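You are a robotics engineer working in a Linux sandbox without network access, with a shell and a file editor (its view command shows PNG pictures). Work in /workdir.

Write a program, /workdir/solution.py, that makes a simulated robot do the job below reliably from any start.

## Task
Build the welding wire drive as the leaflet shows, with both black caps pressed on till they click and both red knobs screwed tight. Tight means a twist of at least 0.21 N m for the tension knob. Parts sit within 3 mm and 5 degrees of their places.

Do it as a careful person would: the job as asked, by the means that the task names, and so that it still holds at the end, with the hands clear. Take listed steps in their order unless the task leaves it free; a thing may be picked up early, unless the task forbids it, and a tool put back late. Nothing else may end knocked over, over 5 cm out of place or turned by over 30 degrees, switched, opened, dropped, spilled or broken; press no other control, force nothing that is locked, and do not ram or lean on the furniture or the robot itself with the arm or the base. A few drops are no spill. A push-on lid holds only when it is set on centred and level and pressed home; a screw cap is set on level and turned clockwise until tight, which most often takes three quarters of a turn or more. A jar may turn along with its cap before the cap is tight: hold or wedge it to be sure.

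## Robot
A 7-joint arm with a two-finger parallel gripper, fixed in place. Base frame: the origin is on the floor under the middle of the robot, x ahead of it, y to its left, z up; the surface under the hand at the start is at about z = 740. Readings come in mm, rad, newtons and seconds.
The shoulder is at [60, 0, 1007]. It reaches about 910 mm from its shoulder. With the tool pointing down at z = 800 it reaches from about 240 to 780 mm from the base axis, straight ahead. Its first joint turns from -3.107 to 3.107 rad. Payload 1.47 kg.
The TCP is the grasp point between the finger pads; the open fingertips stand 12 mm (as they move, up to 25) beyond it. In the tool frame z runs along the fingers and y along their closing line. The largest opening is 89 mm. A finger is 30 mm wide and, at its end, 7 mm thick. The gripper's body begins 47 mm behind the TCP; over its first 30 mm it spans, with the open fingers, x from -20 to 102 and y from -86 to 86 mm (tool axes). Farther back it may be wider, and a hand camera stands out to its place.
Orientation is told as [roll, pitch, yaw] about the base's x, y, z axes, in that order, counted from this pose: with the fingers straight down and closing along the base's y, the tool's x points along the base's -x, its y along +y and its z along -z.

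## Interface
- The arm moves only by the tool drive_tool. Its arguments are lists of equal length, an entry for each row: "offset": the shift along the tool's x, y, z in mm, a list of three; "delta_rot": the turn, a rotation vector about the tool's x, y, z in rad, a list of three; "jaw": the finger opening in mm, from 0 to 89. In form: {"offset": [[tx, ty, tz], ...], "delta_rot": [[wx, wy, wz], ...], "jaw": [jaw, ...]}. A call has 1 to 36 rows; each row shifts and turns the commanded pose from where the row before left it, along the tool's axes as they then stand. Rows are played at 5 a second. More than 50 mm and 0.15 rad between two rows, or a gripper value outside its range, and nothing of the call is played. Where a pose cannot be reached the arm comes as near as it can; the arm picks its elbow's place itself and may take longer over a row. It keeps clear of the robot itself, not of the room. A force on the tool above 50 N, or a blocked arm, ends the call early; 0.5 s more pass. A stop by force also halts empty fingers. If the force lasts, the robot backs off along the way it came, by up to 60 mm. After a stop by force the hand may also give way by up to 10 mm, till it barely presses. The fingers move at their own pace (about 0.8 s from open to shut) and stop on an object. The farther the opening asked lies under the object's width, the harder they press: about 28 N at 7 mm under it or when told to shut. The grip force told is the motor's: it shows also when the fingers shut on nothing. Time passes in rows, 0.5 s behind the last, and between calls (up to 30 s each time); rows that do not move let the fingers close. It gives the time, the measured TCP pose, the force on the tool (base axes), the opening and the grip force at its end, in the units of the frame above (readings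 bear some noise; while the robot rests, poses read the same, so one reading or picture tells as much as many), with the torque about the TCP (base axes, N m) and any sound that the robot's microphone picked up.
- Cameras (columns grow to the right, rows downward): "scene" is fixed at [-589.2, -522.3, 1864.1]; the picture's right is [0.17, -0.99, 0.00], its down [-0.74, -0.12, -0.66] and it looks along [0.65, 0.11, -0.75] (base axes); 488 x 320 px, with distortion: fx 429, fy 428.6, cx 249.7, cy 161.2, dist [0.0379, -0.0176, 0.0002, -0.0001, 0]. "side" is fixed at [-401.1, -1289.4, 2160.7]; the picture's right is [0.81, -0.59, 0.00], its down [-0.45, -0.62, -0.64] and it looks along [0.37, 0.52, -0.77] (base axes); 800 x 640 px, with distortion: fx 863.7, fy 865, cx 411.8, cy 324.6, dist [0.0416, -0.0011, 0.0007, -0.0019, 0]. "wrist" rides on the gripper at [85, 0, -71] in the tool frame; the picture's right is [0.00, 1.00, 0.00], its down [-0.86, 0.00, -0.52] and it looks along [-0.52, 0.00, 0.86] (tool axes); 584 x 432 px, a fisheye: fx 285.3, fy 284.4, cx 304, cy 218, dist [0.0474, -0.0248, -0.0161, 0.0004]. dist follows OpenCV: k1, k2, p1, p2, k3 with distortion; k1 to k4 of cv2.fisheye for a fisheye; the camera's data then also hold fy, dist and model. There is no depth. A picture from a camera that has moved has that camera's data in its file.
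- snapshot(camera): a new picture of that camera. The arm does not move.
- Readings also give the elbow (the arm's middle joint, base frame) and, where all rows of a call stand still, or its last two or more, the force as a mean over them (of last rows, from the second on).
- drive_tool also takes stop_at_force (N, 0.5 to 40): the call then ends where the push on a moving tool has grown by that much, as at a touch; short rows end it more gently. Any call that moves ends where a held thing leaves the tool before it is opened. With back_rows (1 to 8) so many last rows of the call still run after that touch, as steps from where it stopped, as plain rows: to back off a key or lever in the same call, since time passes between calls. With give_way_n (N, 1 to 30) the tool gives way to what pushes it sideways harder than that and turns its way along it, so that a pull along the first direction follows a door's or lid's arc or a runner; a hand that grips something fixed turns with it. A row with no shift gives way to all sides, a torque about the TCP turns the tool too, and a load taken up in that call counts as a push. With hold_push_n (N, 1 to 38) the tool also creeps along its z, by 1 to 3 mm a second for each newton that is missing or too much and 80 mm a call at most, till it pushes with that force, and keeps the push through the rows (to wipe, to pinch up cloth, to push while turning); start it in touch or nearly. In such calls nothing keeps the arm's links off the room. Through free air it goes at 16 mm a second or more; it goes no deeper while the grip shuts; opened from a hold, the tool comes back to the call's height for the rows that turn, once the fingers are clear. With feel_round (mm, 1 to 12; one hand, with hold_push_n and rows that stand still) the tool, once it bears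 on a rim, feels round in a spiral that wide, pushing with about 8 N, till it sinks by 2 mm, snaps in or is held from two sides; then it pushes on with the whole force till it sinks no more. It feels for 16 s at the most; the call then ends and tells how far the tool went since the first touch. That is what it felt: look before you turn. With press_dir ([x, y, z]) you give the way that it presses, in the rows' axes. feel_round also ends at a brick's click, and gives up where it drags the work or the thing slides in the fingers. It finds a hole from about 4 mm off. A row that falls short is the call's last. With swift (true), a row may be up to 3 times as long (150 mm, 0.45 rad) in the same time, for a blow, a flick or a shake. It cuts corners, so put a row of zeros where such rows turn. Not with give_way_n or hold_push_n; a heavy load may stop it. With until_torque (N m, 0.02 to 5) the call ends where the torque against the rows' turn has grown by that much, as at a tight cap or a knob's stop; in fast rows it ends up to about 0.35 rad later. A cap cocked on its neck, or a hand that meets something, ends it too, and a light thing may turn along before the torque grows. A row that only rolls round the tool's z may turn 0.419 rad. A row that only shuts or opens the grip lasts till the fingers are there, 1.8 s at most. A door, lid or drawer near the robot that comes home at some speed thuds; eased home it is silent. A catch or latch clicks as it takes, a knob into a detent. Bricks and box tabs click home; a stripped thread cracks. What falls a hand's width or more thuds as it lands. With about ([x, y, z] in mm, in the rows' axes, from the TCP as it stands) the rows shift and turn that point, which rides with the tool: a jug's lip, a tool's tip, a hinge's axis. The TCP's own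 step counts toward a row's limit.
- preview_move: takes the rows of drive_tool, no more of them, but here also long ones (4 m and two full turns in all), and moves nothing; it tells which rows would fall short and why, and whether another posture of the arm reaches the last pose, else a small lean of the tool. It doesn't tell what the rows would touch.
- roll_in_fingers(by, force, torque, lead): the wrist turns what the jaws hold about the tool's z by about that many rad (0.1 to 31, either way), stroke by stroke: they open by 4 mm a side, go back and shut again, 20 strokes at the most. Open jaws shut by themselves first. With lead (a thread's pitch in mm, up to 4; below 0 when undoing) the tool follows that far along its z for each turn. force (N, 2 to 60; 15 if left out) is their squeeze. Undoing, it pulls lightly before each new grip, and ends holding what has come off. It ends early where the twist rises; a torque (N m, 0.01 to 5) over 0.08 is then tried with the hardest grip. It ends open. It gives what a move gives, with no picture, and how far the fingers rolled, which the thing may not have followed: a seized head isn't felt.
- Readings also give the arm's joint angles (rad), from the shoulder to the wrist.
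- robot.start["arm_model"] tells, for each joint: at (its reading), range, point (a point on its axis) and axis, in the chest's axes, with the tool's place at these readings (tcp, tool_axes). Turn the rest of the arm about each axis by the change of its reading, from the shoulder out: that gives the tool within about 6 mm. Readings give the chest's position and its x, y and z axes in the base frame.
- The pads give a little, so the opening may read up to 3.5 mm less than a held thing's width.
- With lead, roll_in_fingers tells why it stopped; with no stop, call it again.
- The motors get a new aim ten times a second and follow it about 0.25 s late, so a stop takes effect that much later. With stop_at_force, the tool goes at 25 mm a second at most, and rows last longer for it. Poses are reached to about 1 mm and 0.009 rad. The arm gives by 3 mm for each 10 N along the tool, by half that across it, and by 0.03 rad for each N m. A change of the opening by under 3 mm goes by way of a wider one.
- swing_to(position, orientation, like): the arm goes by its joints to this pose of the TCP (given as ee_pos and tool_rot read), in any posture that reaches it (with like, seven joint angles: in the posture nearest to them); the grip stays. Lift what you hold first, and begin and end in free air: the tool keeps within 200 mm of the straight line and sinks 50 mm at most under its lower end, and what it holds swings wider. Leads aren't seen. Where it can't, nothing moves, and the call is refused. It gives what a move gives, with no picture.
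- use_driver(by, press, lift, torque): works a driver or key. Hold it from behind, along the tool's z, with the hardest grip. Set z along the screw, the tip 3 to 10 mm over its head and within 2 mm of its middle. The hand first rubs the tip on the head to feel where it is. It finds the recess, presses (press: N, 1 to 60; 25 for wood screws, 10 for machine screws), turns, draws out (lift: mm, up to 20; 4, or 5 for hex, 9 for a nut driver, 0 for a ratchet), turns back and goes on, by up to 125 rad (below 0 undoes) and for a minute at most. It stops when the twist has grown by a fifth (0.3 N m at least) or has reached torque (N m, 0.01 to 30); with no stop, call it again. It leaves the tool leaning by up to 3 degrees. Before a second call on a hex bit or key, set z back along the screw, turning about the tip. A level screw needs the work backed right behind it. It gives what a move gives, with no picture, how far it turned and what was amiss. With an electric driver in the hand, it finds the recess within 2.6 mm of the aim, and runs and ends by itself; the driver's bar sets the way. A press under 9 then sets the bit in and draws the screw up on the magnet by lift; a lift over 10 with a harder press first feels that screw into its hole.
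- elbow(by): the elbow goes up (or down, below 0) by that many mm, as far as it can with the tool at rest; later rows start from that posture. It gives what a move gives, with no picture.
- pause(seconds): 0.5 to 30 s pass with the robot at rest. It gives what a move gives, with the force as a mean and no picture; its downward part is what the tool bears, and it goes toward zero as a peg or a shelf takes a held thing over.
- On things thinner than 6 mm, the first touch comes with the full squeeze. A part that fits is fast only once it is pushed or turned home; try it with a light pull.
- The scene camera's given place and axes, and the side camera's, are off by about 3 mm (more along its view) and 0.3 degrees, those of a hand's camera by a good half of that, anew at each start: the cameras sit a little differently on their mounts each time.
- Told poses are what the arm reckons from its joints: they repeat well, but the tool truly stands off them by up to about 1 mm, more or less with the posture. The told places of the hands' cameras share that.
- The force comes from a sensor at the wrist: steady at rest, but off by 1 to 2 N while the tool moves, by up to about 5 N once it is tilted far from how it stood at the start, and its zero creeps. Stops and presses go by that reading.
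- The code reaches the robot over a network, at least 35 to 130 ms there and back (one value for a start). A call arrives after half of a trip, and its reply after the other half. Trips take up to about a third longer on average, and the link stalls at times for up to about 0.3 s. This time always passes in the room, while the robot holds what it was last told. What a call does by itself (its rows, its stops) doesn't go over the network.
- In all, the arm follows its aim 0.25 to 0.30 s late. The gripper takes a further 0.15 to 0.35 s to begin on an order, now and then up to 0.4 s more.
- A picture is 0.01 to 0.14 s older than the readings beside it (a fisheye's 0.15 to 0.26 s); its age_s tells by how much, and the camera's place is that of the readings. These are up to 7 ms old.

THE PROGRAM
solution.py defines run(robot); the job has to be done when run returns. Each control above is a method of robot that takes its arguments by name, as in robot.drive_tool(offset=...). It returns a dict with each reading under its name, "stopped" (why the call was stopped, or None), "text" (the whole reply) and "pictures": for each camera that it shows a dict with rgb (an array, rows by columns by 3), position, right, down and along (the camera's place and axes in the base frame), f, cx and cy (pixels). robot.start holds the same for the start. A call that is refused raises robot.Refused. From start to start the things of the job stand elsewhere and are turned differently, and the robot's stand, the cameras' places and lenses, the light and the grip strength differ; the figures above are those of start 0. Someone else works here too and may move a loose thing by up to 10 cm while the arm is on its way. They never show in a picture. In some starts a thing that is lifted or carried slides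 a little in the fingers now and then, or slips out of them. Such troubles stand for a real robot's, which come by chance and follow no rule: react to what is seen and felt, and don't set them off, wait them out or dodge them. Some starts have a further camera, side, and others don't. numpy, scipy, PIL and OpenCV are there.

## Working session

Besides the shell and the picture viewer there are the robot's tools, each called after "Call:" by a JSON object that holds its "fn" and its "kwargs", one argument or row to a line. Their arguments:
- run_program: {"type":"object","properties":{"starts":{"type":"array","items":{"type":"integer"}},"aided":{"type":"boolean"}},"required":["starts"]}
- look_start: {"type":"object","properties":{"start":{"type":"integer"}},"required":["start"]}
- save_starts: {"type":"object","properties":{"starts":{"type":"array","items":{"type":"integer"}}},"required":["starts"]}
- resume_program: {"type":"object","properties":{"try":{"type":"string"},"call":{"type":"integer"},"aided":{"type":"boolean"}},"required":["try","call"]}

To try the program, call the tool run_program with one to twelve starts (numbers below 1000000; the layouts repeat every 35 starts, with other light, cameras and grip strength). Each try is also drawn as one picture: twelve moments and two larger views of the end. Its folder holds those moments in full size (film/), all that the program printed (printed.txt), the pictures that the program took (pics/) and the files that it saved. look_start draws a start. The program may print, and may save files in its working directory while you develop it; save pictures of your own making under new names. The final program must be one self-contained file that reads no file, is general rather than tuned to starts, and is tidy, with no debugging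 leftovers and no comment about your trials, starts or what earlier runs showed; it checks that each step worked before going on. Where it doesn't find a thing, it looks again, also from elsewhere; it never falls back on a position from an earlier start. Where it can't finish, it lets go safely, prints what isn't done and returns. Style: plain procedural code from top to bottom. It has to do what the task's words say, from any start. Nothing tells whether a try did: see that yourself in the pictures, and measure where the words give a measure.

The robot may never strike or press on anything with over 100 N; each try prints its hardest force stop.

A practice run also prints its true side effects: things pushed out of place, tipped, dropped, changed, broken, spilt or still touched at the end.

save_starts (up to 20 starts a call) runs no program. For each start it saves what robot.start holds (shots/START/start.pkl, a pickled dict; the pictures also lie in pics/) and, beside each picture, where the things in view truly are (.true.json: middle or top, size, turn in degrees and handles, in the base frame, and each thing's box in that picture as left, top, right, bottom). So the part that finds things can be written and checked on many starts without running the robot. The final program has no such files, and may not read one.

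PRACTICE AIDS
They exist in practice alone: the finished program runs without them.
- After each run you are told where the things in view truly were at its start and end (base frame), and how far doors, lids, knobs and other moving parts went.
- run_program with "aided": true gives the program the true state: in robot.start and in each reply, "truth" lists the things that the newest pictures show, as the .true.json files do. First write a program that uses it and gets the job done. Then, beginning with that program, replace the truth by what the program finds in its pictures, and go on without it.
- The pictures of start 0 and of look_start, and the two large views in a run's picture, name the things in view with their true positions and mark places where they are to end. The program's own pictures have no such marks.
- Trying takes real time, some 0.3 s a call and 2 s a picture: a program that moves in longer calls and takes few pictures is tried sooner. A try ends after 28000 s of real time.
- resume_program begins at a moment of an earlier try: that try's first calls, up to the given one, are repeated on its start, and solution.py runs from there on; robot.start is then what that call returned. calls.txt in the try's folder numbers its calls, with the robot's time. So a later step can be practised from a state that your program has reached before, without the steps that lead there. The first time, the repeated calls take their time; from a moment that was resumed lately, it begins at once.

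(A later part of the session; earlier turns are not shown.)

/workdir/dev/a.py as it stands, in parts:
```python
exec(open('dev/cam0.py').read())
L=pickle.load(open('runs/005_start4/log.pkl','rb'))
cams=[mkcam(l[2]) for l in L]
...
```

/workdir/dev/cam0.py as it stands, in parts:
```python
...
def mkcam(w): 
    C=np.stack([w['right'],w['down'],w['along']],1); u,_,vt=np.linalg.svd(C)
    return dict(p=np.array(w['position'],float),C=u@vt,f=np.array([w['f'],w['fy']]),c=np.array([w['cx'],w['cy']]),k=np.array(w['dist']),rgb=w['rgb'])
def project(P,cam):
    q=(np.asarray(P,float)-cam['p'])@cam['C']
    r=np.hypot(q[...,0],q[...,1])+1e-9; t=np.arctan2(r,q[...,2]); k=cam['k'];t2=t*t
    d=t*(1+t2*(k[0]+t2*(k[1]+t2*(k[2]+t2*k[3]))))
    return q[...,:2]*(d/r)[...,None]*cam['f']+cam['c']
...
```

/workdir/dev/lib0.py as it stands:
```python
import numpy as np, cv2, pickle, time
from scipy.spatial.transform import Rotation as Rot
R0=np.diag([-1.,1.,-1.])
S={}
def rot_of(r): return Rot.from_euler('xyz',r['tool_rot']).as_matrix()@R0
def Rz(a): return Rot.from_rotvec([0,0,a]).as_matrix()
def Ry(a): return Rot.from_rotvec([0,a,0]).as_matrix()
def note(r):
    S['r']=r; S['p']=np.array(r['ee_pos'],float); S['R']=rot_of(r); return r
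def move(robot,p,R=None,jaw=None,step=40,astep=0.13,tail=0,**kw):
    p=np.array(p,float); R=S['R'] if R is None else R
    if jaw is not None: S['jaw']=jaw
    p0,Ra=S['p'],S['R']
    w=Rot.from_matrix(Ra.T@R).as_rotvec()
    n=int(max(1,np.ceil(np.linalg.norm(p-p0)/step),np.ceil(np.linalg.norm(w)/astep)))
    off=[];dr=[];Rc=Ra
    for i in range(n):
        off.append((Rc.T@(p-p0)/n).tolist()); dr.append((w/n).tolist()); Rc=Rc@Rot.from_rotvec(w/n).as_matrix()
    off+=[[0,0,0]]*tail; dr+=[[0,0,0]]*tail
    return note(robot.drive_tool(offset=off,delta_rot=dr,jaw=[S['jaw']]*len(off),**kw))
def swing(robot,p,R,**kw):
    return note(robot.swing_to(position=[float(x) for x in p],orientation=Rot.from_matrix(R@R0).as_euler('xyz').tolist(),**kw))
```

View /workdir/v/a.png

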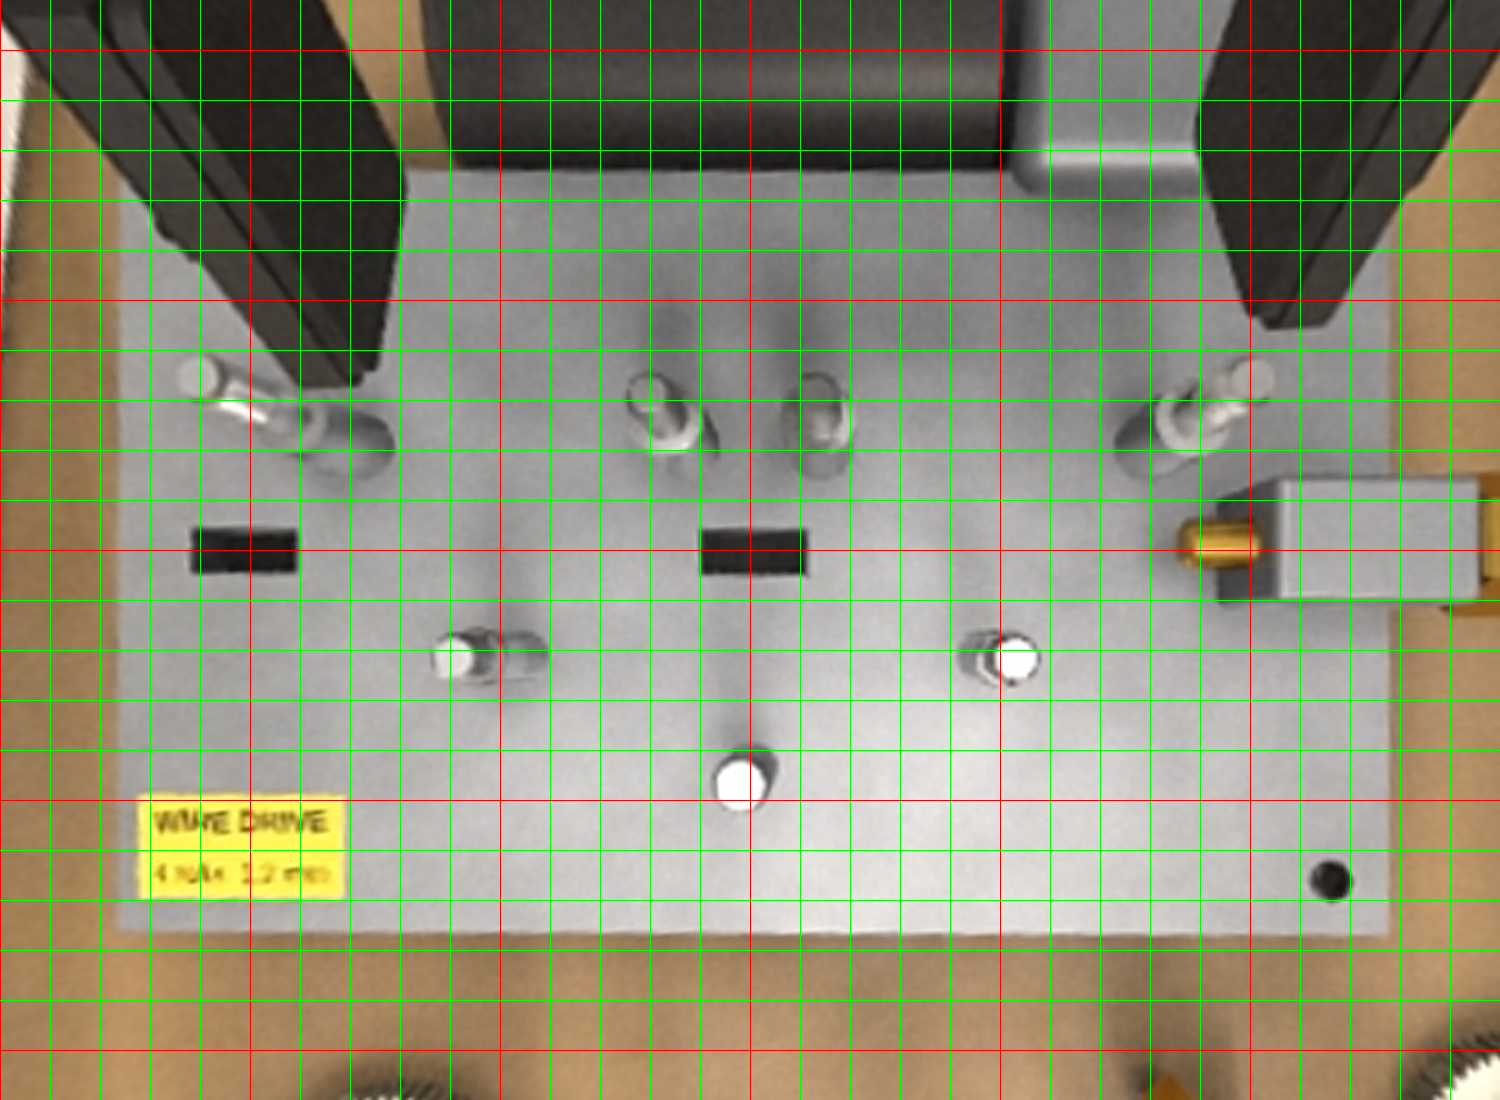

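```bash
cd /workdir; cat >> dev/cam0.py <<'EOF'
from scipy.ndimage import gaussian_filter1d
def rect(cx,cy,w,h,z,step=3,m=1.0):
    P=[];N=[]
    for n,a,b in (((1,0),w,h),((-1,0),w,h),((0,1),h,w),((0,-1),h,w)):
        n=np.array(n);t=np.array([-n[1],n[0]])
        for s in np.linspace(-1,1,step[0 if n[0] else 1]):
            P.append([*(np.array([cx,cy])+n*a/2+t*s*(b/2-m)),z]);N.append([*n,0])
    return np.array(P),np.array(N,float)
def circ(cx,cy,r,z,n=16):
    a=np.arange(n)*2*np.pi/n;N=np.c_[np.cos(a),np.sin(a),0*a]
    return N*r+[cx,cy,z],N
HAND=np.zeros((432,584),np.uint8)
cv2.fillPoly(HAND,[np.array([(30,432),(60,378),(98,345),(122,328),(166,256),(190,256),(208,312),(200,350),(172,392),(300,400),(430,392),(403,350),(394,308),(414,256),(440,256),(484,328),(508,345),(546,378),(575,432)])],1)
def edges(cam,P,N,W=4):
    uv=project(P,cam);T=np.cross([0,0,1.],N);t=project(P+0.1*T,cam)-uv;t/=np.linalg.norm(t,axis=1)[:,None]
    n=np.c_[t[:,1],-t[:,0]];n*=np.sign(((project(P+.1*N,cam)-uv)*n).sum(1))[:,None]
    s=np.arange(-W-1,W+1.01,0.25)
    im=cam['rgb'].astype(np.float32)
    pr=0
    for o in (-1,0,1):
        q=(uv[:,None]+n[:,None]*s[None,:,None]+o*t[:,None]).astype(np.float32)
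        pr=pr+cv2.remap(im,q[...,0],q[...,1],cv2.INTER_LINEAR)/3
    g=np.linalg.norm(gaussian_filter1d(pr,2.5,axis=1,order=1),axis=2)*4
    i=g[:,4:-4].argmax(1)+4;j=np.arange(len(P));a,b,c=g[j,i-1],g[j,i],g[j,i+1]
    d=s[i]+0.25*np.clip(0.5*(a-c)/(a-2*b+c-1e-9),-1,1)
    u=uv.round().astype(int)
    ok=(b>10)&(b>=a)&(b>=c)&(u[:,0]>8)&(u[:,0]<576)&(u[:,1]>8)&(u[:,1]<424)&(np.linalg.norm(uv-cam['c'],axis=1)<285)
    ok&=HAND[u[:,1].clip(0,431),u[:,0].clip(0,583)]==0
    return uv+n*d[:,None],n,ok
EOF
cat > dev/ba.py <<'EOF'
exec(open('dev/cam0.py').read())
np.set_printoptions(precision=2,suppress=True,linewidth=150)
L=pickle.load(open('runs/005_start4/log.pkl','rb'))[:17]
cams=[mkcam(l[2]) for l in L]
feat=[('plate','r',[0,0,250,150,0],(20,30)),('s0','r',[0,0,21,9,0],(4,8)),('s1','r',[-100,0,21,9,0],(4,8)),('label','r',[-100,-58,40,20,0],(5,8)),
 ('b1','c',[115,-65,4,1]),('b2','c',[115,65,4,1]),('b3','c',[-115,65,4,1])]
import sys
if len(sys.argv)>1:
  feat+=[('pin','c',[0,-43,4.6,25]),('g1','c',[45,-21,3.6,36]),('g2','c',[-45,-21,3.6,36]),('p1','c',[13,21,3.6,40]),('p2','c',[-13,21,3.6,40]),('t1','c',[78,21,3.6,51]),('t2','c',[-78,21,3.6,51])]
def model(m):
    P=[];N=[];I=[];k=0
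    for i,f in enumerate(feat):
        n=len(f[2]);v=np.array(f[2])+m[k:k+n];k+=n
        a,b=rect(*v,step=f[3],m=1.5) if f[1]=='r' else circ(*v)
        P.append(a);N.append(b);I+=[i]*len(a)
    return np.vstack(P),np.vstack(N),np.array(I)
nm=sum(len(f[2]) for f in feat)
def getcam(c,x,i):
    d=dict(c);d['p']=c['p']+c['C']@x[6:9]+x[16+nm+3*i:19+nm+3*i];d['C']=c['C']@Rot.from_rotvec(x[9:12]/57.3).as_matrix();d['f']=c['f']*(1+x[12]/100);d['c']=c['c']+x[13:15];d['k']=c['k']+[x[15]/100,0,0,0];return d
def world(x):
    P,N,I=model(x[16:]);A=Rot.from_rotvec([x[4]/57.3,x[5]/57.3,0]).as_matrix()@Rz(np.radians(x[3]));return P@A.T+x[:3],N@A.T,I
x=np.zeros(16+nm+3*len(cams));x[:4]=[544.8,1.2,775,176]
sig=np.full(len(x),100.);sig[16+nm:]=0.15;sig[[16,17,20]]=1e-3;sig[12:16]=1;sig[16+5:16+nm]=3
for W in (5,3,2,2):
    P,N,I=world(x);E=[edges(getcam(c,x,i),P,N,W) for i,c in enumerate(cams)]
    x0=np.zeros(len(x));x0[:4]=x[:4]
    def res(x):
        P,N,I=world(x)
        return np.concatenate([((project(P,getcam(c,x,i))-e[0])*e[1]).sum(1)[e[2]] for i,(c,e) in enumerate(zip(cams,E))])
    for it in range(2):
        w=1/np.sqrt(1+(res(x)/(0.15*W))**2)
        x=least_squares(lambda x:np.r_[res(x)*w,0.3*(x-x0)/sig],x,max_nfev=3).x
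    r=res(x);print(W,len(r),np.median(abs(r)))
print('base',x[:6],'mount',x[6:12],'intr',x[12:16]);k=16
for f in feat:
    n=len(f[2]);print(f[0],np.array(f[2])+x[k:k+n]);k+=n
print(x[k:].reshape(-1,3))
pickle.dump(x,open('dev/ba.pkl','wb'))
P,N,I=world(x);out=[]
for i in (10,13):
    im=cv2.resize(cams[i]['rgb'][40:320,120:480,::-1],None,fx=3,fy=3,interpolation=cv2.INTER_CUBIC)
    for u in project(P,getcam(cams[i],x,i)): cv2.circle(im,tuple(((u-[120,40]+.5)*3-.5).round().astype(int)),1,(0,0,255),-1)
    out.append(im)
cv2.imwrite('v/a.png',np.vstack(out))
EOF
time python3 dev/ba.py 1
```

```text
5 5144 0.23184186605908724
3 5151 0.15042182923431535
2 5132 0.14100243197608098
2 5132 0.1407626411741961
base [544.74   1.23 775.46 175.87  -0.04   0.02] mount [ 0.47 -0.09  2.22 -0.15  0.05 -0.04] intr [ 0.31 -0.21  0.06 -0.16]
plate [  0.     0.   248.85 149.23   0.  ]
s0 [ 0.05  0.04 20.96  8.75 -0.08]
s1 [-99.74   0.03  20.74   8.78  -0.13]
label [-99.89 -57.79  40.23  20.28   0.43]
b1 [112.73 -63.77   3.88   0.79]
b2 [112.74  63.94   3.9    0.68]
b3 [-112.77   63.99    3.9     0.44]
pin [ -0.04 -42.1    3.97  26.13]
g1 [ 44.88 -20.39   2.96  35.7 ]
g2 [-44.99 -20.37   2.99  35.6 ]
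p1 [12.98 20.54  2.76 41.05]
p2 [-12.99  20.53   2.78  41.  ]
t1 [76.83 20.58  2.93 50.16]
t2 [-76.97  20.56   2.94  50.08]
[[ 0.22  0.1   0.17]
 [-0.19  0.03 -0.03]
 [ 0.01 -0.06  0.05]
 [ 0.05  0.03  0.18]
 [-0.16  0.06 -0.08]
 [-0.05 -0.14  0.01]
 [ 0.04  0.1  -0.18]
 [-0.04 -0.1  -0.03]
 [ 0.06  0.02  0.11]
 [-0.03 -0.18 -0.09]
 [-0.07  0.15 -0.15]
 [-0.14  0.12 -0.05]
 [-0.15 -0.07  0.01]
 [ 0.16 -0.11 -0.04]
 [-0.04 -0.14 -0.08]
 [ 0.1   0.03  0.05]
 [ 0.24  0.15  0.14]]
real	0m10.879s
user	0m15.047s
sys	0m0.219s
```

View /workdir/v/a.png

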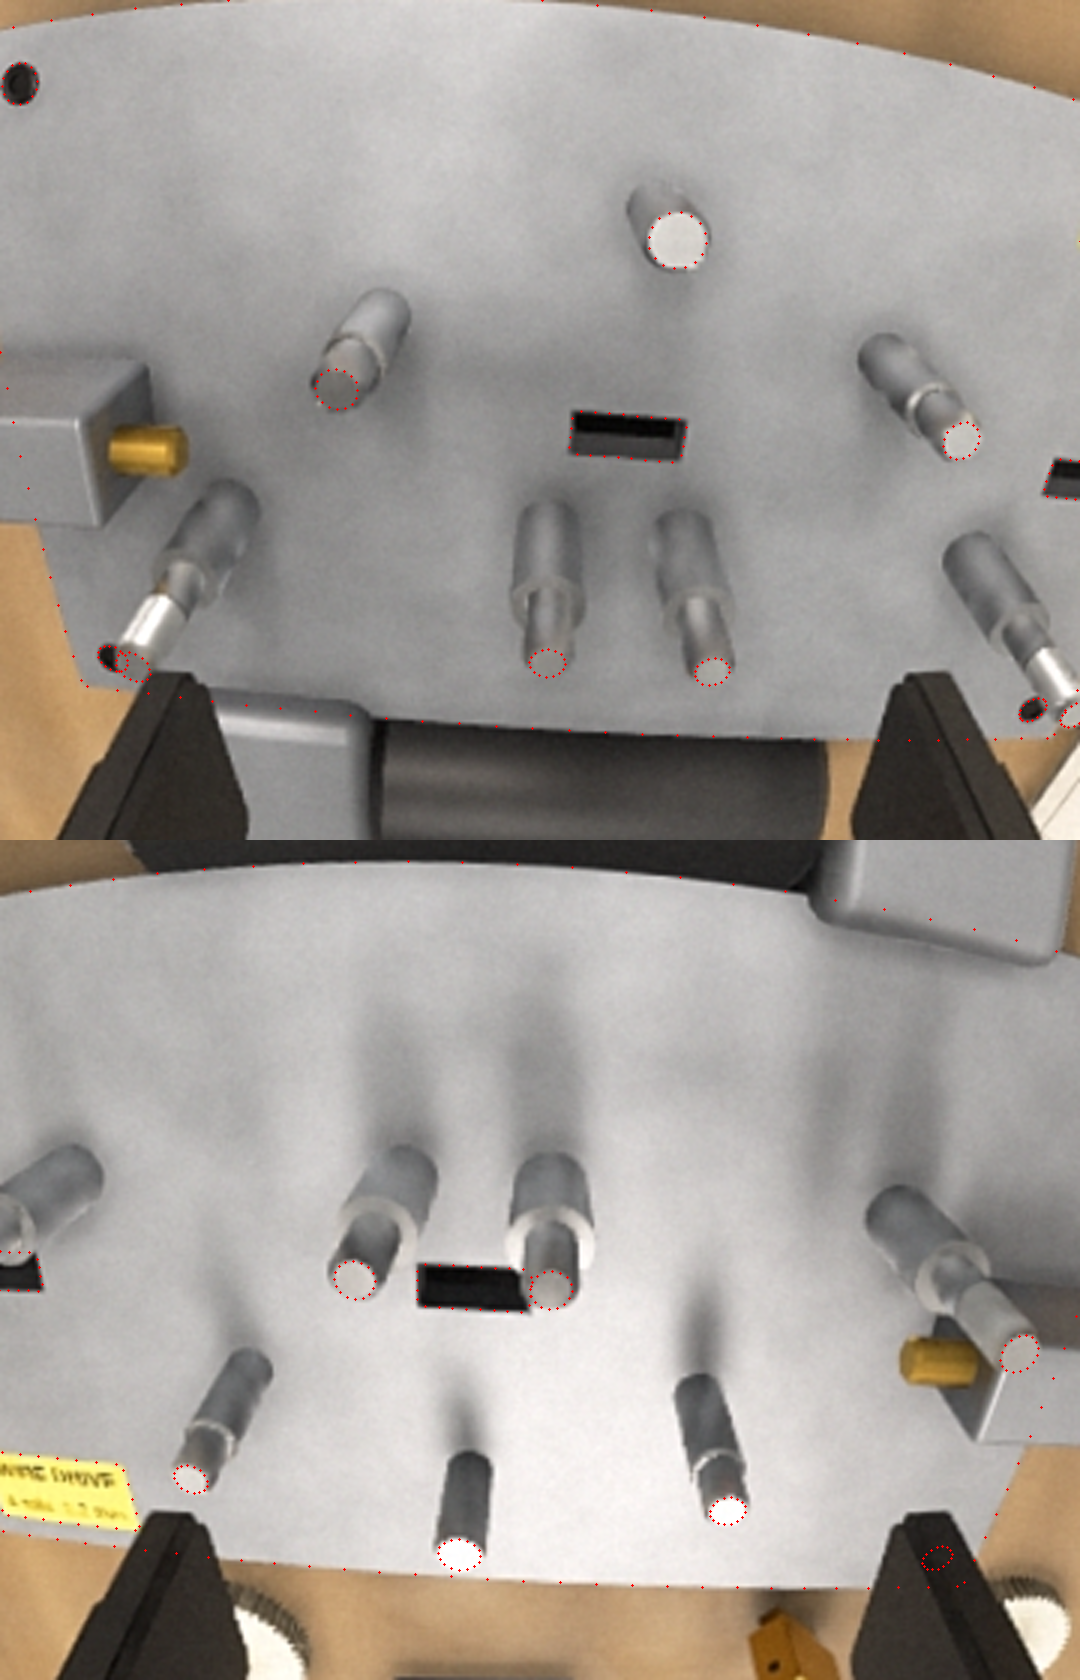

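```bash
cd /workdir
cat > dev/t1.py <<'EOF'
def run(robot):
    np.set_printoptions(precision=2,suppress=True,linewidth=150)
    note(robot.start); S['jaw']=89
    R=Rz(np.pi)@R0
    r=swing(robot,[450,0,1000],R,like=[0,-0.2,0,2.1,0,1.2,0]); print(r['text'])
    pc=np.array([450,0,1000.]);Rc=R
    def go(p,R=None,**kw):
        nonlocal pc,Rc
        S['p'],S['R']=pc,Rc
        r=move(robot,p,R,**kw); pc=np.array(p,float);Rc=Rc if R is None else R
        print('t',r['time'],'cmd',pc,'err',S['p']-pc,Rot.from_matrix(S['R']@Rc.T).as_rotvec()*1000,'F',r['contact_force'],r['grip_width'],r['stopped'])
        return r
    def pause(t=1):
        r=note(robot.pause(seconds=t));print('   pause err',S['p']-pc,Rot.from_matrix(S['R']@Rc.T).as_rotvec()*1000,r['contact_force'])
    go(pc);pause()
    go([560,-220,900]);pause()
    go(pc);go(pc)
    for i in range(4): go(pc+[0.2,0,0])
    for i in range(4): go(pc+[-0.2,0.3,0])
    go([560,-220,800],jaw=0);pause()
    s=robot.snapshot(camera='wrist');print(s['pictures']['wrist']['position']-S['p'])
    r=go([560,-220,750],stop_at_force=4);print(r['text']);pause()
    pc=S['p'].copy();go(pc);go(pc+[0,0,10])
    r=go([560,-220,755],stop_at_force=4,step=1);print(r['text']);pause()
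    pc=S['p'].copy();go(pc);go(pc+[0,0,3])
    r=go(pc,tail=10,hold_push_n=10);print(r['text']);pause()
    pc=S['p'].copy();go(pc);go(pc+[0,0,30])
    go([560,-220,900],jaw=89)
    go([560,-220,900],Rz(1.5)@R);pause()
    go([500,100,900],Rz(-1.5)@R);pause()
    go([500,100,900],R);pause()
    for az in (0,0.8):
      for tilt in (0,10,20,30,40,50,60,70):
        Rt=Rz(az)@Ry(-np.radians(tilt))@R
        p=np.array([60,0,765.])+Rz(az)@[1000,0,0]
        p1=np.array([60,0,765.])+Rz(az)@[650,0,0]
        r=robot.preview_move(offset=[(Rc.T@(p1-pc)).tolist()]+[(Rt.T@(p-p1)/35).tolist()]*30,delta_rot=[Rot.from_matrix(Rc.T@Rt).as_rotvec().tolist()]+[[0,0,0]]*30,jaw=[89]*31)
        print(az,tilt,r['text'][:330])
    print(r)
EOF
cat dev/lib0.py dev/t1.py > solution.py
```

```text
(no output)
```

Call:
{"fn": "run_program", "kwargs": {
  "starts": [4],
  "aided": true
}}

```text
start 4: the program ran to its end; ended at 61 s after 53 calls; force stops 0; side effects: none; picture: runs/006_start4/film.png
truly, at the start (base frame, mm): wire drive base middle [532.0, -24.0, 783.0], turned 176.0 degrees; drive pinion middle [455.0, 210.0, 752.0], turned -96.0 degrees; wire guide middle [576.0, 358.0, 757.0], turned 31.0 degrees; roll gear middle [639.0, 143.0, 752.0], turned 125.0 degrees; feed roll middle [470.0, 399.0, 747.0], turned -81.0 degrees; pressure arm middle [415.0, -307.0, 752.0], turned -101.0 degrees; wire guide middle [459.0, 135.0, 757.0], turned 134.0 degrees; roll gear middle [383.0, 148.0, 752.0], turned 176.0 degrees; feed roll middle [405.0, 288.0, 747.0], turned 176.0 degrees; pressure arm middle [530.0, -349.0, 752.0], turned -64.0 degrees; roll cap middle [389.0, -386.0, 748.0], turned -86.0 degrees; tension knob middle [453.0, -176.0, 752.0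], turned -125.0 degrees; roll cap middle [652.0, -209.0, 748.0], turned 61.0 degrees; tension knob middle [440.0, -476.0, 752.0], turned 9.0 degrees; leaflet middle [831.0, 26.0, 873.0], turned -100.0 degrees
truly, at the end (base frame, mm): wire drive base middle [532.0, -24.0, 783.0], turned 176.0 degrees; drive pinion middle [455.0, 210.0, 752.0], turned -96.0 degrees; wire guide middle [576.0, 358.0, 757.0], turned 31.0 degrees; roll gear middle [639.0, 143.0, 752.0], turned 125.0 degrees; feed roll middle [470.0, 399.0, 747.0], turned -81.0 degrees; pressure arm middle [415.0, -307.0, 752.0], turned -101.0 degrees; wire guide middle [459.0, 135.0, 757.0], turned 134.0 degrees; roll gear middle [383.0, 148.0, 752.0], turned 176.0 degrees; feed roll middle [405.0, 288.0, 747.0], turned 176.0 degrees; pressure arm middle [530.0, -349.0, 752.0], turned -64.0 degrees; roll cap middle [389.0, -386.0, 748.0], turned -86.0 degrees; tension knob middle [453.0, -176.0, 752.0], turned -125.0 degrees; roll cap middle [652.0, -209.0, 748.0], turned 61.0 degrees; tension knob middle [440.0, -476.0, 752.0], turned 9.0 degrees; leaflet middle [831.0, 26.0, 873.0], turned -100.0 degrees
': None, 'text': 'would fall short: row 23, 24, 25, 26, 27, 28, 29, 30, 31 (row 23: the arm is stretched; short by 7.0 mm and 0.0 rad; no clear posture reaches the last pose from here)', 'would fall short': 'row 23, 24, 25, 26, 27, 28, 29, 30, 31 (row 23: the arm is stretched; short by 7.0 mm and 0.0 rad; no clear posture reaches the last pose from here)', 'truth': [{'name': 'wire drive base', 'centre': [532.0, -24.0, 783.0], 'size': [275.0, 202.0, 86.0], 'yaw': 176.0, 'tilt': 0, 'foot_top_z': [740.0, 826.0]}, {'name': 'drive pinion', 'centre': [455.0, 210.0, 752.0], 'size': [43.0, 43.0, 24.0], 'yaw':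 -96.0, 'tilt': 0, 'foot_top_z': [740.0, 764.0]}, {'name': 'wire guide', 'centre': [576.0, 358.0, 757.0], 'size': [30.0, 14.0, 34.0], 'yaw': 31.0, 'tilt': 0, 'foot_top_z': [740.0, 774.0]}, {'name': 'roll gear', 'centre': [639.0, 143.0, 752.0], 'size': [55.0, 55.0, 25.0], 'yaw': 125.0, 'tilt': 0, 'foot_top_z': [740.0, 765.0]}, {'name': 'feed roll', 'centre': [470.0, 399.0, 747.0], 'size': [40.0, 40.0, 14.0], 'yaw': -81.0, 'tilt': 0, 'foot_top_z': [740.0, 754.0]}, {'name': 'pressure arm', 'centre': [415.0, -307.0, 752.0], 'size': [86.0, 40.0, 25.0], 'yaw': -101.0, 'tilt': 0, 'foot_top_z': [740.0, 765.0]}, {'name': 'wire guide', 'centre': [459.0, 135.0, 757.0], 'size': [30.0, 14.0, 34.0], 'yaw': 134.0, 'tilt': 0, 'foot_top_z': [740.0, 774.0]}, {'name': 'roll gear', 'centre': [383.0, 148.0, 752.0], 'size': [55.0, 55.0, 25.0], 'yaw': 176.0, 'tilt': 0, 'foot_top_z': [740.0, 765.0]}, {'name': 'feed roll', 'centre': [405.0, 288.0, 747.0], 'size': [40.0, 40.0, 14.0], 'yaw': 176.0, 'tilt': 0, 'foot_top_z': [740.0, 754.0]}, {'name': 'pressure arm', 'centre': [530.0, -349.0, 752.0], 'size': [86.0, 40.0, 25.0], 'yaw': -64.0, 'tilt': 0, 'foot_top_z': [740.0, 765.0]}, {'name': 'roll cap', 'centre': [389.0, -386.0, 748.0], 'size': [27.0, 27.0, 16.0], 'yaw': -86.0, 'tilt': 0, 'foot_top_z': [740.0, 756.0]}, {'name': 'tension knob', 'centre': [453.0, -176.0, 752.0], 'size': [30.0, 30.0, 24.0], 'yaw': -125.0, 'tilt': 0, 'foot_top_z': [740.0, 764.0]}, {'name': 'roll cap', 'centre': [652.0, -209.0, 748.0], 'size': [27.0, 27.0, 16.0], 'yaw': 61.0, 'tilt': 0, 'foot_top_z': [740.0, 756.0]}, {'name': 'tension knob', 'centre': [440.0, -476.0, 752.0], 'size': [30.0, 30.0, 24.0], 'yaw': 9.0, 'tilt': 0, 'foot_top_z': [740.0, 764.0]}, {'name': 'leaflet', 'centre': [831.0, 26.0, 873.0], 'size': [420.0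, 193.0, 265.0], 'yaw': -100.0, 'tilt': 0, 'foot_top_z': [740.0, 1005.0]}], 'pictures': {}}
```

```bash
cd /workdir; grep -v "^chest\|^elbow" runs/006*/printed.txt | cut -c1-420 | head -110
```

```text
time: 4.0
ee_pos: [450.0, 0.3, 1000.0]
tool_rot: [0.0, 0.0, -3.14]
contact_force: [0.0, 0.1, 0.1]
ft_torque: [-0.02, 0.0, 0.0]
grip_width: 88.9
gripper_force: 0.0
joint angles: [0.014, -0.286, -0.012, 2.241, -0.005, 1.189, 0.002]
t 4.8 cmd [ 450.    0. 1000.] err [ 0.   0.3 -0.1] [0.   0.   3.59] F [-0.1, 0.1, -0.2] 88.9 None
   pause err [0.  0.3 0. ] [0.   0.   3.59] [-0.1, 0.2, 0.1]
t 9.2 cmd [ 560. -220.  900.] err [-0.4  0.7  0.7] [-2.   -0.    3.59] F [0.1, 0.0, -0.1] 88.9 None
   pause err [-0.4  0.7  0.7] [0.   0.   3.59] [0.1, 0.0, -0.2]
t 12.4 cmd [ 560. -220.  900.] err [ 0.1 -0.1 -0.1] [0.   0.   3.59] F [0.3, -0.1, 0.1] 88.9 None
t 13.3 cmd [ 560. -220.  900.] err [ 0.1 -0.1  0. ] [0.   0.   3.59] F [0.2, 0.1, 0.1] 88.9 None
t 14.1 cmd [ 560.2 -220.   900. ] err [0. 0. 0.] [0.   0.   3.59] F [0.1, -0.1, 0.3] 88.9 None
t 14.9 cmd [ 560.4 -220.   900. ] err [-0.3 -0.1  0. ] [0.   0.   3.59] F [0.0, 0.0, 0.1] 88.9 None
t 15.7 cmd [ 560.6 -220.   900. ] err [-0.5 -0.1  0. ] [0.   0.   3.59] F [0.0, 0.2, 0.0] 88.9 None
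t 16.6 cmd [ 560.8 -220.   900. ] err [ 0.3  0.7 -0.1] [-2.   -0.    3.59] F [0.1, 0.0, 0.3] 88.9 None
t 17.4 cmd [ 560.6 -219.7  900. ] err [ 0.4  0.3 -0.2] [0.   0.   3.59] F [0.0, -0.1, 0.1] 88.9 None
t 18.2 cmd [ 560.4 -219.4  900. ] err [ 0.6 -0.  -0.2] [0.   0.   3.59] F [-0.2, 0.1, -0.2] 88.9 None
t 19.1 cmd [ 560.2 -219.1  900. ] err [ 0.1  0.4 -0.2] [0.   0.   3.59] F [-0.1, 0.0, 0.0] 88.9 None
t 19.9 cmd [ 560.  -218.8  900. ] err [ 0.3 -0.   0. ] [-2.   -0.    3.59] F [0.1, -0.1, 0.2] 88.9 None
t 21.6 cmd [ 560. -220.  800.] err [-0.2  0.5 -0.2] [2.   2.   3.59] F [0.0, -0.2, -0.1] 0.0 None
   pause err [-0.3  0.5 -0.1] [2.   2.   3.59] [0.1, -0.2, 0.2]
[84.1  0.2 70.2]
t 25.8 cmd [ 560. -220.  750.] err [ 0.  -0.2 14.6] [2.   2.   3.59] F [0.0, 0.0, 0.7] 0.0 stopped in row 2: the force on the tool changed by as much as was asked; the commanded pose now lies on the row's line, as far along as the tool got
time: 25.8
ee_pos: [560.0, -220.2, 764.6]
tool_rot: [-0.002, -0.002, -3.138]
contact_force: [0.0, 0.0, 0.7]
ft_torque: [0.02, 0.03, 0.01]
grip_width: 0.0
gripper_force: 18.2
joint angles: [-0.244, 0.552, -0.182, 1.922, 0.154, 0.682, -0.524]
joints allow a turn about the tool's z of: [4.014, -3.316]
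stopped in row 2: the force on the tool changed by as much as was asked; the commanded pose now lies on the row's line, as far along as the tool got
   pause err [-0.1 -0.2 14.6] [2.   2.   3.59] [0.1, 0.1, 0.4]
t 28.2 cmd [ 559.9 -220.2  764.6] err [0.1 0.  0. ] [2.   2.   3.59] F [-0.1, -0.2, 0.6] 0.0 None
t 29.1 cmd [ 559.9 -220.2  774.6] err [-0.6  0.2 -1. ] [2.   2.   3.59] F [-0.2, 0.0, 0.1] 0.0 None
t 32.0 cmd [ 560. -220.  755.] err [-0.1  0.1  9.6] [2.   2.   3.59] F [0.0, -0.3, 0.3] 0.0 stopped in row 12: the force on the tool changed by as much as was asked; the commanded pose now lies on the row's line, as far along as the tool got
time: 32.0
ee_pos: [559.9, -219.9, 764.6]
tool_rot: [-0.002, -0.002, -3.138]
contact_force: [0.0, -0.3, 0.3]
ft_torque: [0.02, 0.0, 0.0]
grip_width: 0.0
gripper_force: 17.8
joint angles: [-0.244, 0.552, -0.182, 1.922, 0.152, 0.682, -0.522]
joints allow a turn about the tool's z of: [4.014, -3.316]
stopped in row 12: the force on the tool changed by as much as was asked; the commanded pose now lies on the row's line, as far along as the tool got
   pause err [0.  0.1 9.6] [2.   2.   3.59] [0.0, -0.3, 0.2]
t 34.5 cmd [ 560.  -219.9  764.6] err [0. 0. 0.] [2.   2.   3.59] F [-0.1, 0.0, 0.2] 0.0 None
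t 35.3 cmd [ 560.  -219.9  767.6] err [ 0.1 -0.1  0. ] [2.   2.   3.59] F [0.0, 0.1, 0.1] 0.0 None
t 38.1 cmd [ 560.  -219.9  767.6] err [ 0.5 -0.1 -3.2] [2.   0.   3.59] F [-4.5, 1.2, 11.3] 0.0 None
time: 38.1
ee_pos: [560.5, -220.0, 764.4]
tool_rot: [-0.002, 0.0, -3.138]
contact_force: [-4.5, 1.2, 11.3]
mean force: [-3.72, 1.23, 9.18]
ft_torque: [0.05, 0.11, 0.03]
grip_width: 0.0
gripper_force: 18.4
joint angles: [-0.244, 0.553, -0.18, 1.92, 0.152, 0.681, -0.522]
joints allow a turn about the tool's z of: [4.014, -3.316]
   pause err [ 0.5 -0.1 -3.2] [2.   0.   3.59] [-4.5, 1.4, 11.3]
t 40.6 cmd [ 560.5 -220.   764.4] err [0. 0. 0.] [2.   0.   3.59] F [-4.5, 1.3, 11.4] 0.0 None
t 41.5 cmd [ 560.5 -220.   794.4] err [-0.2  0.2 -5.9] [2.   2.   3.59] F [0.0, 0.1, 0.2] 0.0 None
t 42.9 cmd [ 560. -220.  900.] err [-0.8  0.6 -5.1] [-2.  -5.  -1.6] F [0.2, -0.2, 0.9] 85.4 None
t 45.9 cmd [ 560. -220.  900.] err [-1.  -0.1 -5.9] [ 1.79 -3.13  2.59] F [0.1, -0.1, 0.2] 88.5 None
   pause err [-1.  -0.1 -6. ] [ 1.71 -4.13 -0.41] [0.2, -0.1, 0.2]
t 52.9 cmd [500. 100. 900.] err [-0.4  0.6 -5.9] [-2.28  3.85 -0.6 ] F [0.0, -0.1, 0.4] 88.5 None
   pause err [-0.3  0.3 -5.9] [-2.28  3.85  1.4 ] [0.0, 0.0, 0.4]
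t 57.5 cmd [500. 100. 900.] err [-0.3  0.3 -6. ] [-5.    0.   -0.41] F [0.1, -0.1, 0.1] 88.5 None
   pause err [-0.2  0.3 -6. ] [-6.    0.01 -3.59] [0.2, 0.1, 0.2]
0 0 would fall short: row 9, 10, 11, 12, 13, 14, 15, 16, 17, 18, 19, 20, 21, 22, 23, 24, 25, 26, 27, 28, 29, 30, 31 (row 9: the arm is stretched; short by 5.0 mm and 0.0 rad; no clear posture reaches the last pose from here)
0 10 would fall short: row 14, 15, 16, 17, 18, 19, 20, 21, 22, 23, 24, 25, 26, 27, 28, 29, 30, 31 (row 14: the arm is stretched; short by 13.0 mm and 0.0 rad; no clear posture reaches the last pose from here)
0 20 would fall short: row 17, 18, 19, 20, 21, 22, 23, 24, 25, 26, 27, 28, 29, 30, 31 (row 17: the arm is stretched; short by 6.0 mm and 0.0 rad; no clear posture reaches the last pose from here)
0 30 would fall short: row 20, 21, 22, 23, 24, 25, 26, 27, 28, 29, 30, 31 (row 20: the arm is stretched; short by 6.0 mm and 0.0 rad; no clear posture reaches the last pose from here)
0 40 would fall short: row 22, 23, 24, 25, 26, 27, 28, 29, 30, 31 (row 22: the arm is stretched; short by 3.0 mm and 0.0 rad; no clear posture reaches the last pose from here)
0 50 would fall short: row 24, 25, 26, 27, 28, 29, 30, 31 (row 24: the arm is stretched; short by 10.0 mm and 0.0 rad; no clear posture reaches the last pose from here)
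0 60 would fall short: row 24, 25, 26, 27, 28, 29, 30, 31 (row 24: the arm is stretched; short by 9.0 mm and 0.0 rad; no clear posture reaches the last pose from here)
0 70 would fall short: row 23, 24, 25, 26, 27, 28, 29, 30, 31 (row 23: the arm is stretched; short by 8.0 mm and 0.0 rad; no clear posture reaches the last pose from here)
0.8 0 would fall short: row 9, 10, 11, 12, 13, 14, 15, 16, 17, 18, 19, 20, 21, 22, 23, 24, 25, 26, 27, 28, 29, 30, 31 (row 9: the arm is stretched; short by 5.0 mm and 0.0 rad; no clear posture reaches the last pose from here)
0.8 10 would fall short: row 14, 15, 16, 17, 18, 19, 20, 21, 22, 23, 24, 25, 26, 27, 28, 29, 30, 31 (row 14: the arm is stretched; short by 12.0 mm and 0.0 rad; no clear posture reaches the last pose from here)
0.8 20 would fall short: row 17, 18, 19, 20, 21, 22, 23, 24, 25, 26, 27, 28, 29, 30, 31 (row 17: the arm is stretched; short by 7.0 mm and 0.0 rad; no clear posture reaches the last pose from here)
0.8 30 would fall short: row 20, 21, 22, 23, 24, 25, 26, 27, 28, 29, 30, 31 (row 20: the arm is stretched; short by 7.0 mm and 0.0 rad; no clear posture reaches the last pose from here)
0.8 40 would fall short: row 22, 23, 24, 25, 26, 27, 28, 29, 30, 31 (row 22: the arm is stretched; short by 3.0 mm and 0.0 rad; no clear posture reaches the last pose from here)
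0.8 50 would fall short: row 24, 25, 26, 27, 28, 29, 30, 31 (row 24: the arm is stretched; short by 11.0 mm and 0.0 rad; no clear posture reaches the last pose from here)
0.8 60 would fall short: row 24, 25, 26, 27, 28, 29, 30, 31 (row 24: the arm is stretched; short by 9.0 mm and 0.0 rad; no clear posture reaches the last pose from here)
0.8 70 would fall short: row 23, 24, 25, 26, 27, 28, 29, 30, 31 (row 23: the arm is stretched; short by 7.0 mm and 0.0 rad; no clear posture reaches the last pose from here)
{'stopped': None, 'text': 'would fall short: row 23, 24, 25, 26, 27, 28, 29, 30, 31 (row 23: the arm is stretched; short by 7.0 mm and 0.0 rad; no clear posture reaches the last pose from here)', 'would fall short': 'row 23, 24, 25, 26, 27, 28, 29, 30, 31 (row 23: the arm is stretched; short by 7.0 mm and 0.0 rad; no clear posture reaches the last pose from here)', 'truth': [{'name': 'wire drive base', 'centre': [532
```

```bash
cd /workdir
cat > dev/a.py <<'EOF'
exec(open('dev/cam0.py').read())
np.set_printoptions(precision=2,suppress=True,linewidth=150)
L=pickle.load(open('runs/005_start4/log.pkl','rb'))
x=pickle.load(open('dev/ba.pkl','rb'))
def getcam(c):
    d=dict(c);d['p']=c['p']+c['C']@x[6:9];d['C']=c['C']@Rot.from_rotvec(x[9:12]/57.3).as_matrix();d['f']=c['f']*(1+x[12]/100);d['c']=c['c']+x[13:15];d['k']=c['k']+[x[15]/100,0,0,0];return d
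cams=[getcam(mkcam(l[2])) for l in L]
parts=[('pinion',(455,210,0),[('c',[0,0,11,24]),('c',[0,0,5.5,24]),('c',[0,0,21.5,10])]),
('guide',(576,358,31),[('r',[0,0,30,14,34])]),
('gear',(383,148,0),[('c',[0,0,11,25]),('c',[0,0,5.5,25]),('c',[0,0,28,10])]),
('ring',(470,399,0),[('c',[0,0,20,14]),('c',[0,0,12,14])]),
('arm',(415,-307,-101),[('r',[0,0,86,20,25]),('c',[32,0,4.5,25]),('c',[-32,0,4.5,25]),('c',[0,0,20,14]),('c',[0,0,5,26])]),
('cap',(389,-386,0),[('c',[0,0,13.5,16])]),
('knob',(440,-476,0),[('c',[0,0,15.5,24]),('c',[0,0,4.5,24])])]
out=[]
for k,(name,(X,Y,yaw),fs) in enumerate(parts):
    cs=cams[17+5*k:22+5*k];A=Rz(np.radians(yaw))
    for t,v in fs:
        v=np.array(v,float)
        def W(v):
            P,N=rect(*v,step=(8,16),m=1.5) if t=='r' else circ(*v,n=48)
            return P@A.T+[X,Y,739.5],N@A.T
        for w in (4,3,2):
            E=[edges(c,*W(v),w) for c in cs]
            f=lambda v:np.concatenate([((project(W(v)[0],c)-e[0])*e[1]).sum(1)[e[2]] for c,e in zip(cs,E)])
            v=least_squares(f,v,loss='cauchy',f_scale=.4).x
        print(name,t,v,np.median(abs(f(v))).round(2))
    c=cs[3];u=project([X,Y,752],c).astype(int)
    out.append(cv2.resize(c['rgb'][u[1]-45:u[1]+45,u[0]-60:u[0]+60][::-1,::-1,::-1],None,fx=4,fy=4,interpolation=cv2.INTER_CUBIC))
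cv2.imwrite('v/a.png',np.vstack([np.hstack([out[0],out[2],out[3]]),np.hstack(out[4:])]))
EOF
python3 dev/a.py
```

```text
pinion c [-1.71 -0.37 11.03 23.79] 0.37
pinion c [-1.94 -0.64  5.21 24.14] 0.33
pinion c [-2.06 -0.82 22.7   9.2 ] 0.53
guide r [-0.84  0.9  27.98 12.97 33.62] 0.29
gear c [-0.97  0.69 10.38 25.06] 0.35
gear c [-0.99  0.62  5.32 24.58] 0.26
gear c [-1.23  0.25 28.08 10.54] 0.55
ring c [-1.17 -0.06 19.69 14.08] 0.17
ring c [-1.2  -0.2  11.48 13.97] 0.26
arm r [ 0.74 -1.4  85.41 19.35 24.09] 0.28
arm c [32.67 -1.59  4.44 24.32] 0.3
arm c [-31.39  -1.01   4.41  24.2 ] 0.37
arm c [ 0.71 -1.55 19.7  12.23] 0.3
arm c [ 0.69 -1.29  4.92 26.15] 0.28
cap c [-2.    0.31 13.36 14.57] 0.14
knob c [-1.91  0.52 14.34 24.05] 0.56
knob c [-1.76  0.33  4.25 23.84] 0.17
```

View /workdir/v/a.png

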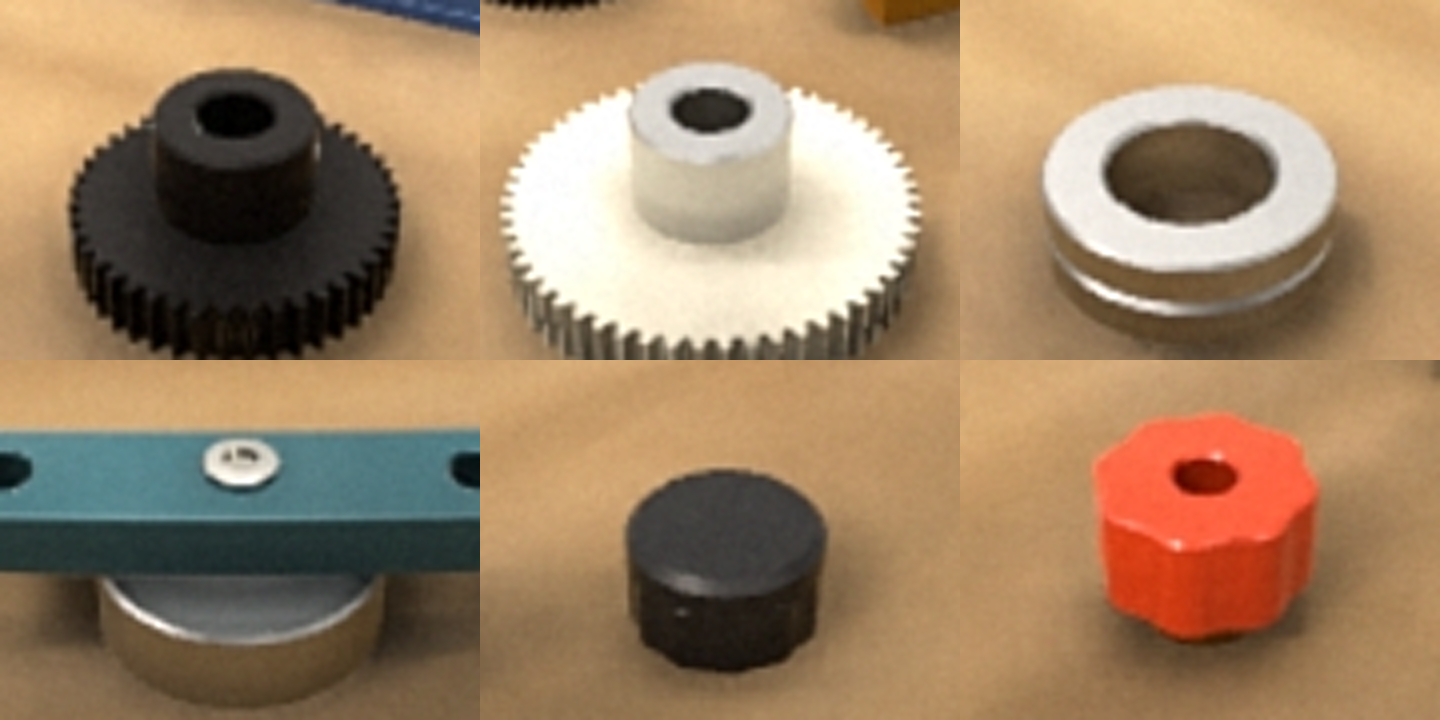

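```bash
cd /workdir
cat > dev/a.py <<'EOF'
exec(open('dev/cam0.py').read())
import json
out=[]
for s in (1,3,5,7,9,11,13,16,18,21,23,24,26,29,31,33):
    d=pickle.load(open(f'shots/{s}/start.pkl','rb'));w=d['pictures']['scene']
    t=json.load(open(f'shots/{s}/pics/000_side.true.json'))['things'];b=np.array(t[0]['centre']);az=np.arctan2(b[1],b[0])
    U,V=np.meshgrid(np.arange(700,-700,-3.2),np.arange(1200,100,-3.2))
    P=np.stack([V,U,0*U+740],-1)@Rz(az).T
    q=(P-w['position'])@np.stack([w['right'],w['down'],w['along']],1);u=q[...,:2]/q[...,2:];r2=(u*u).sum(-1,keepdims=True)
    u=(u*(1+w['dist'][0]*r2+w['dist'][1]*r2*r2)*[w['f'],w['fy']]+[w['cx'],w['cy']]).astype(np.float32)
    im=cv2.remap(w['rgb'][:,:,::-1].copy(),u[...,0],u[...,1],cv2.INTER_LINEAR)
    im[abs(np.hypot(P[...,0]-60,P[...,1])-715)<2]=(0,255,0)
    cv2.putText(im,str(s),(5,25),0,0.8,(0,0,255),2);out.append(im)
cv2.imwrite('v/a.png',np.vstack([np.hstack(out[r*4:r*4+4]) for r in range(4)]))
EOF
python3 dev/a.py
```

```text
(no output)
```

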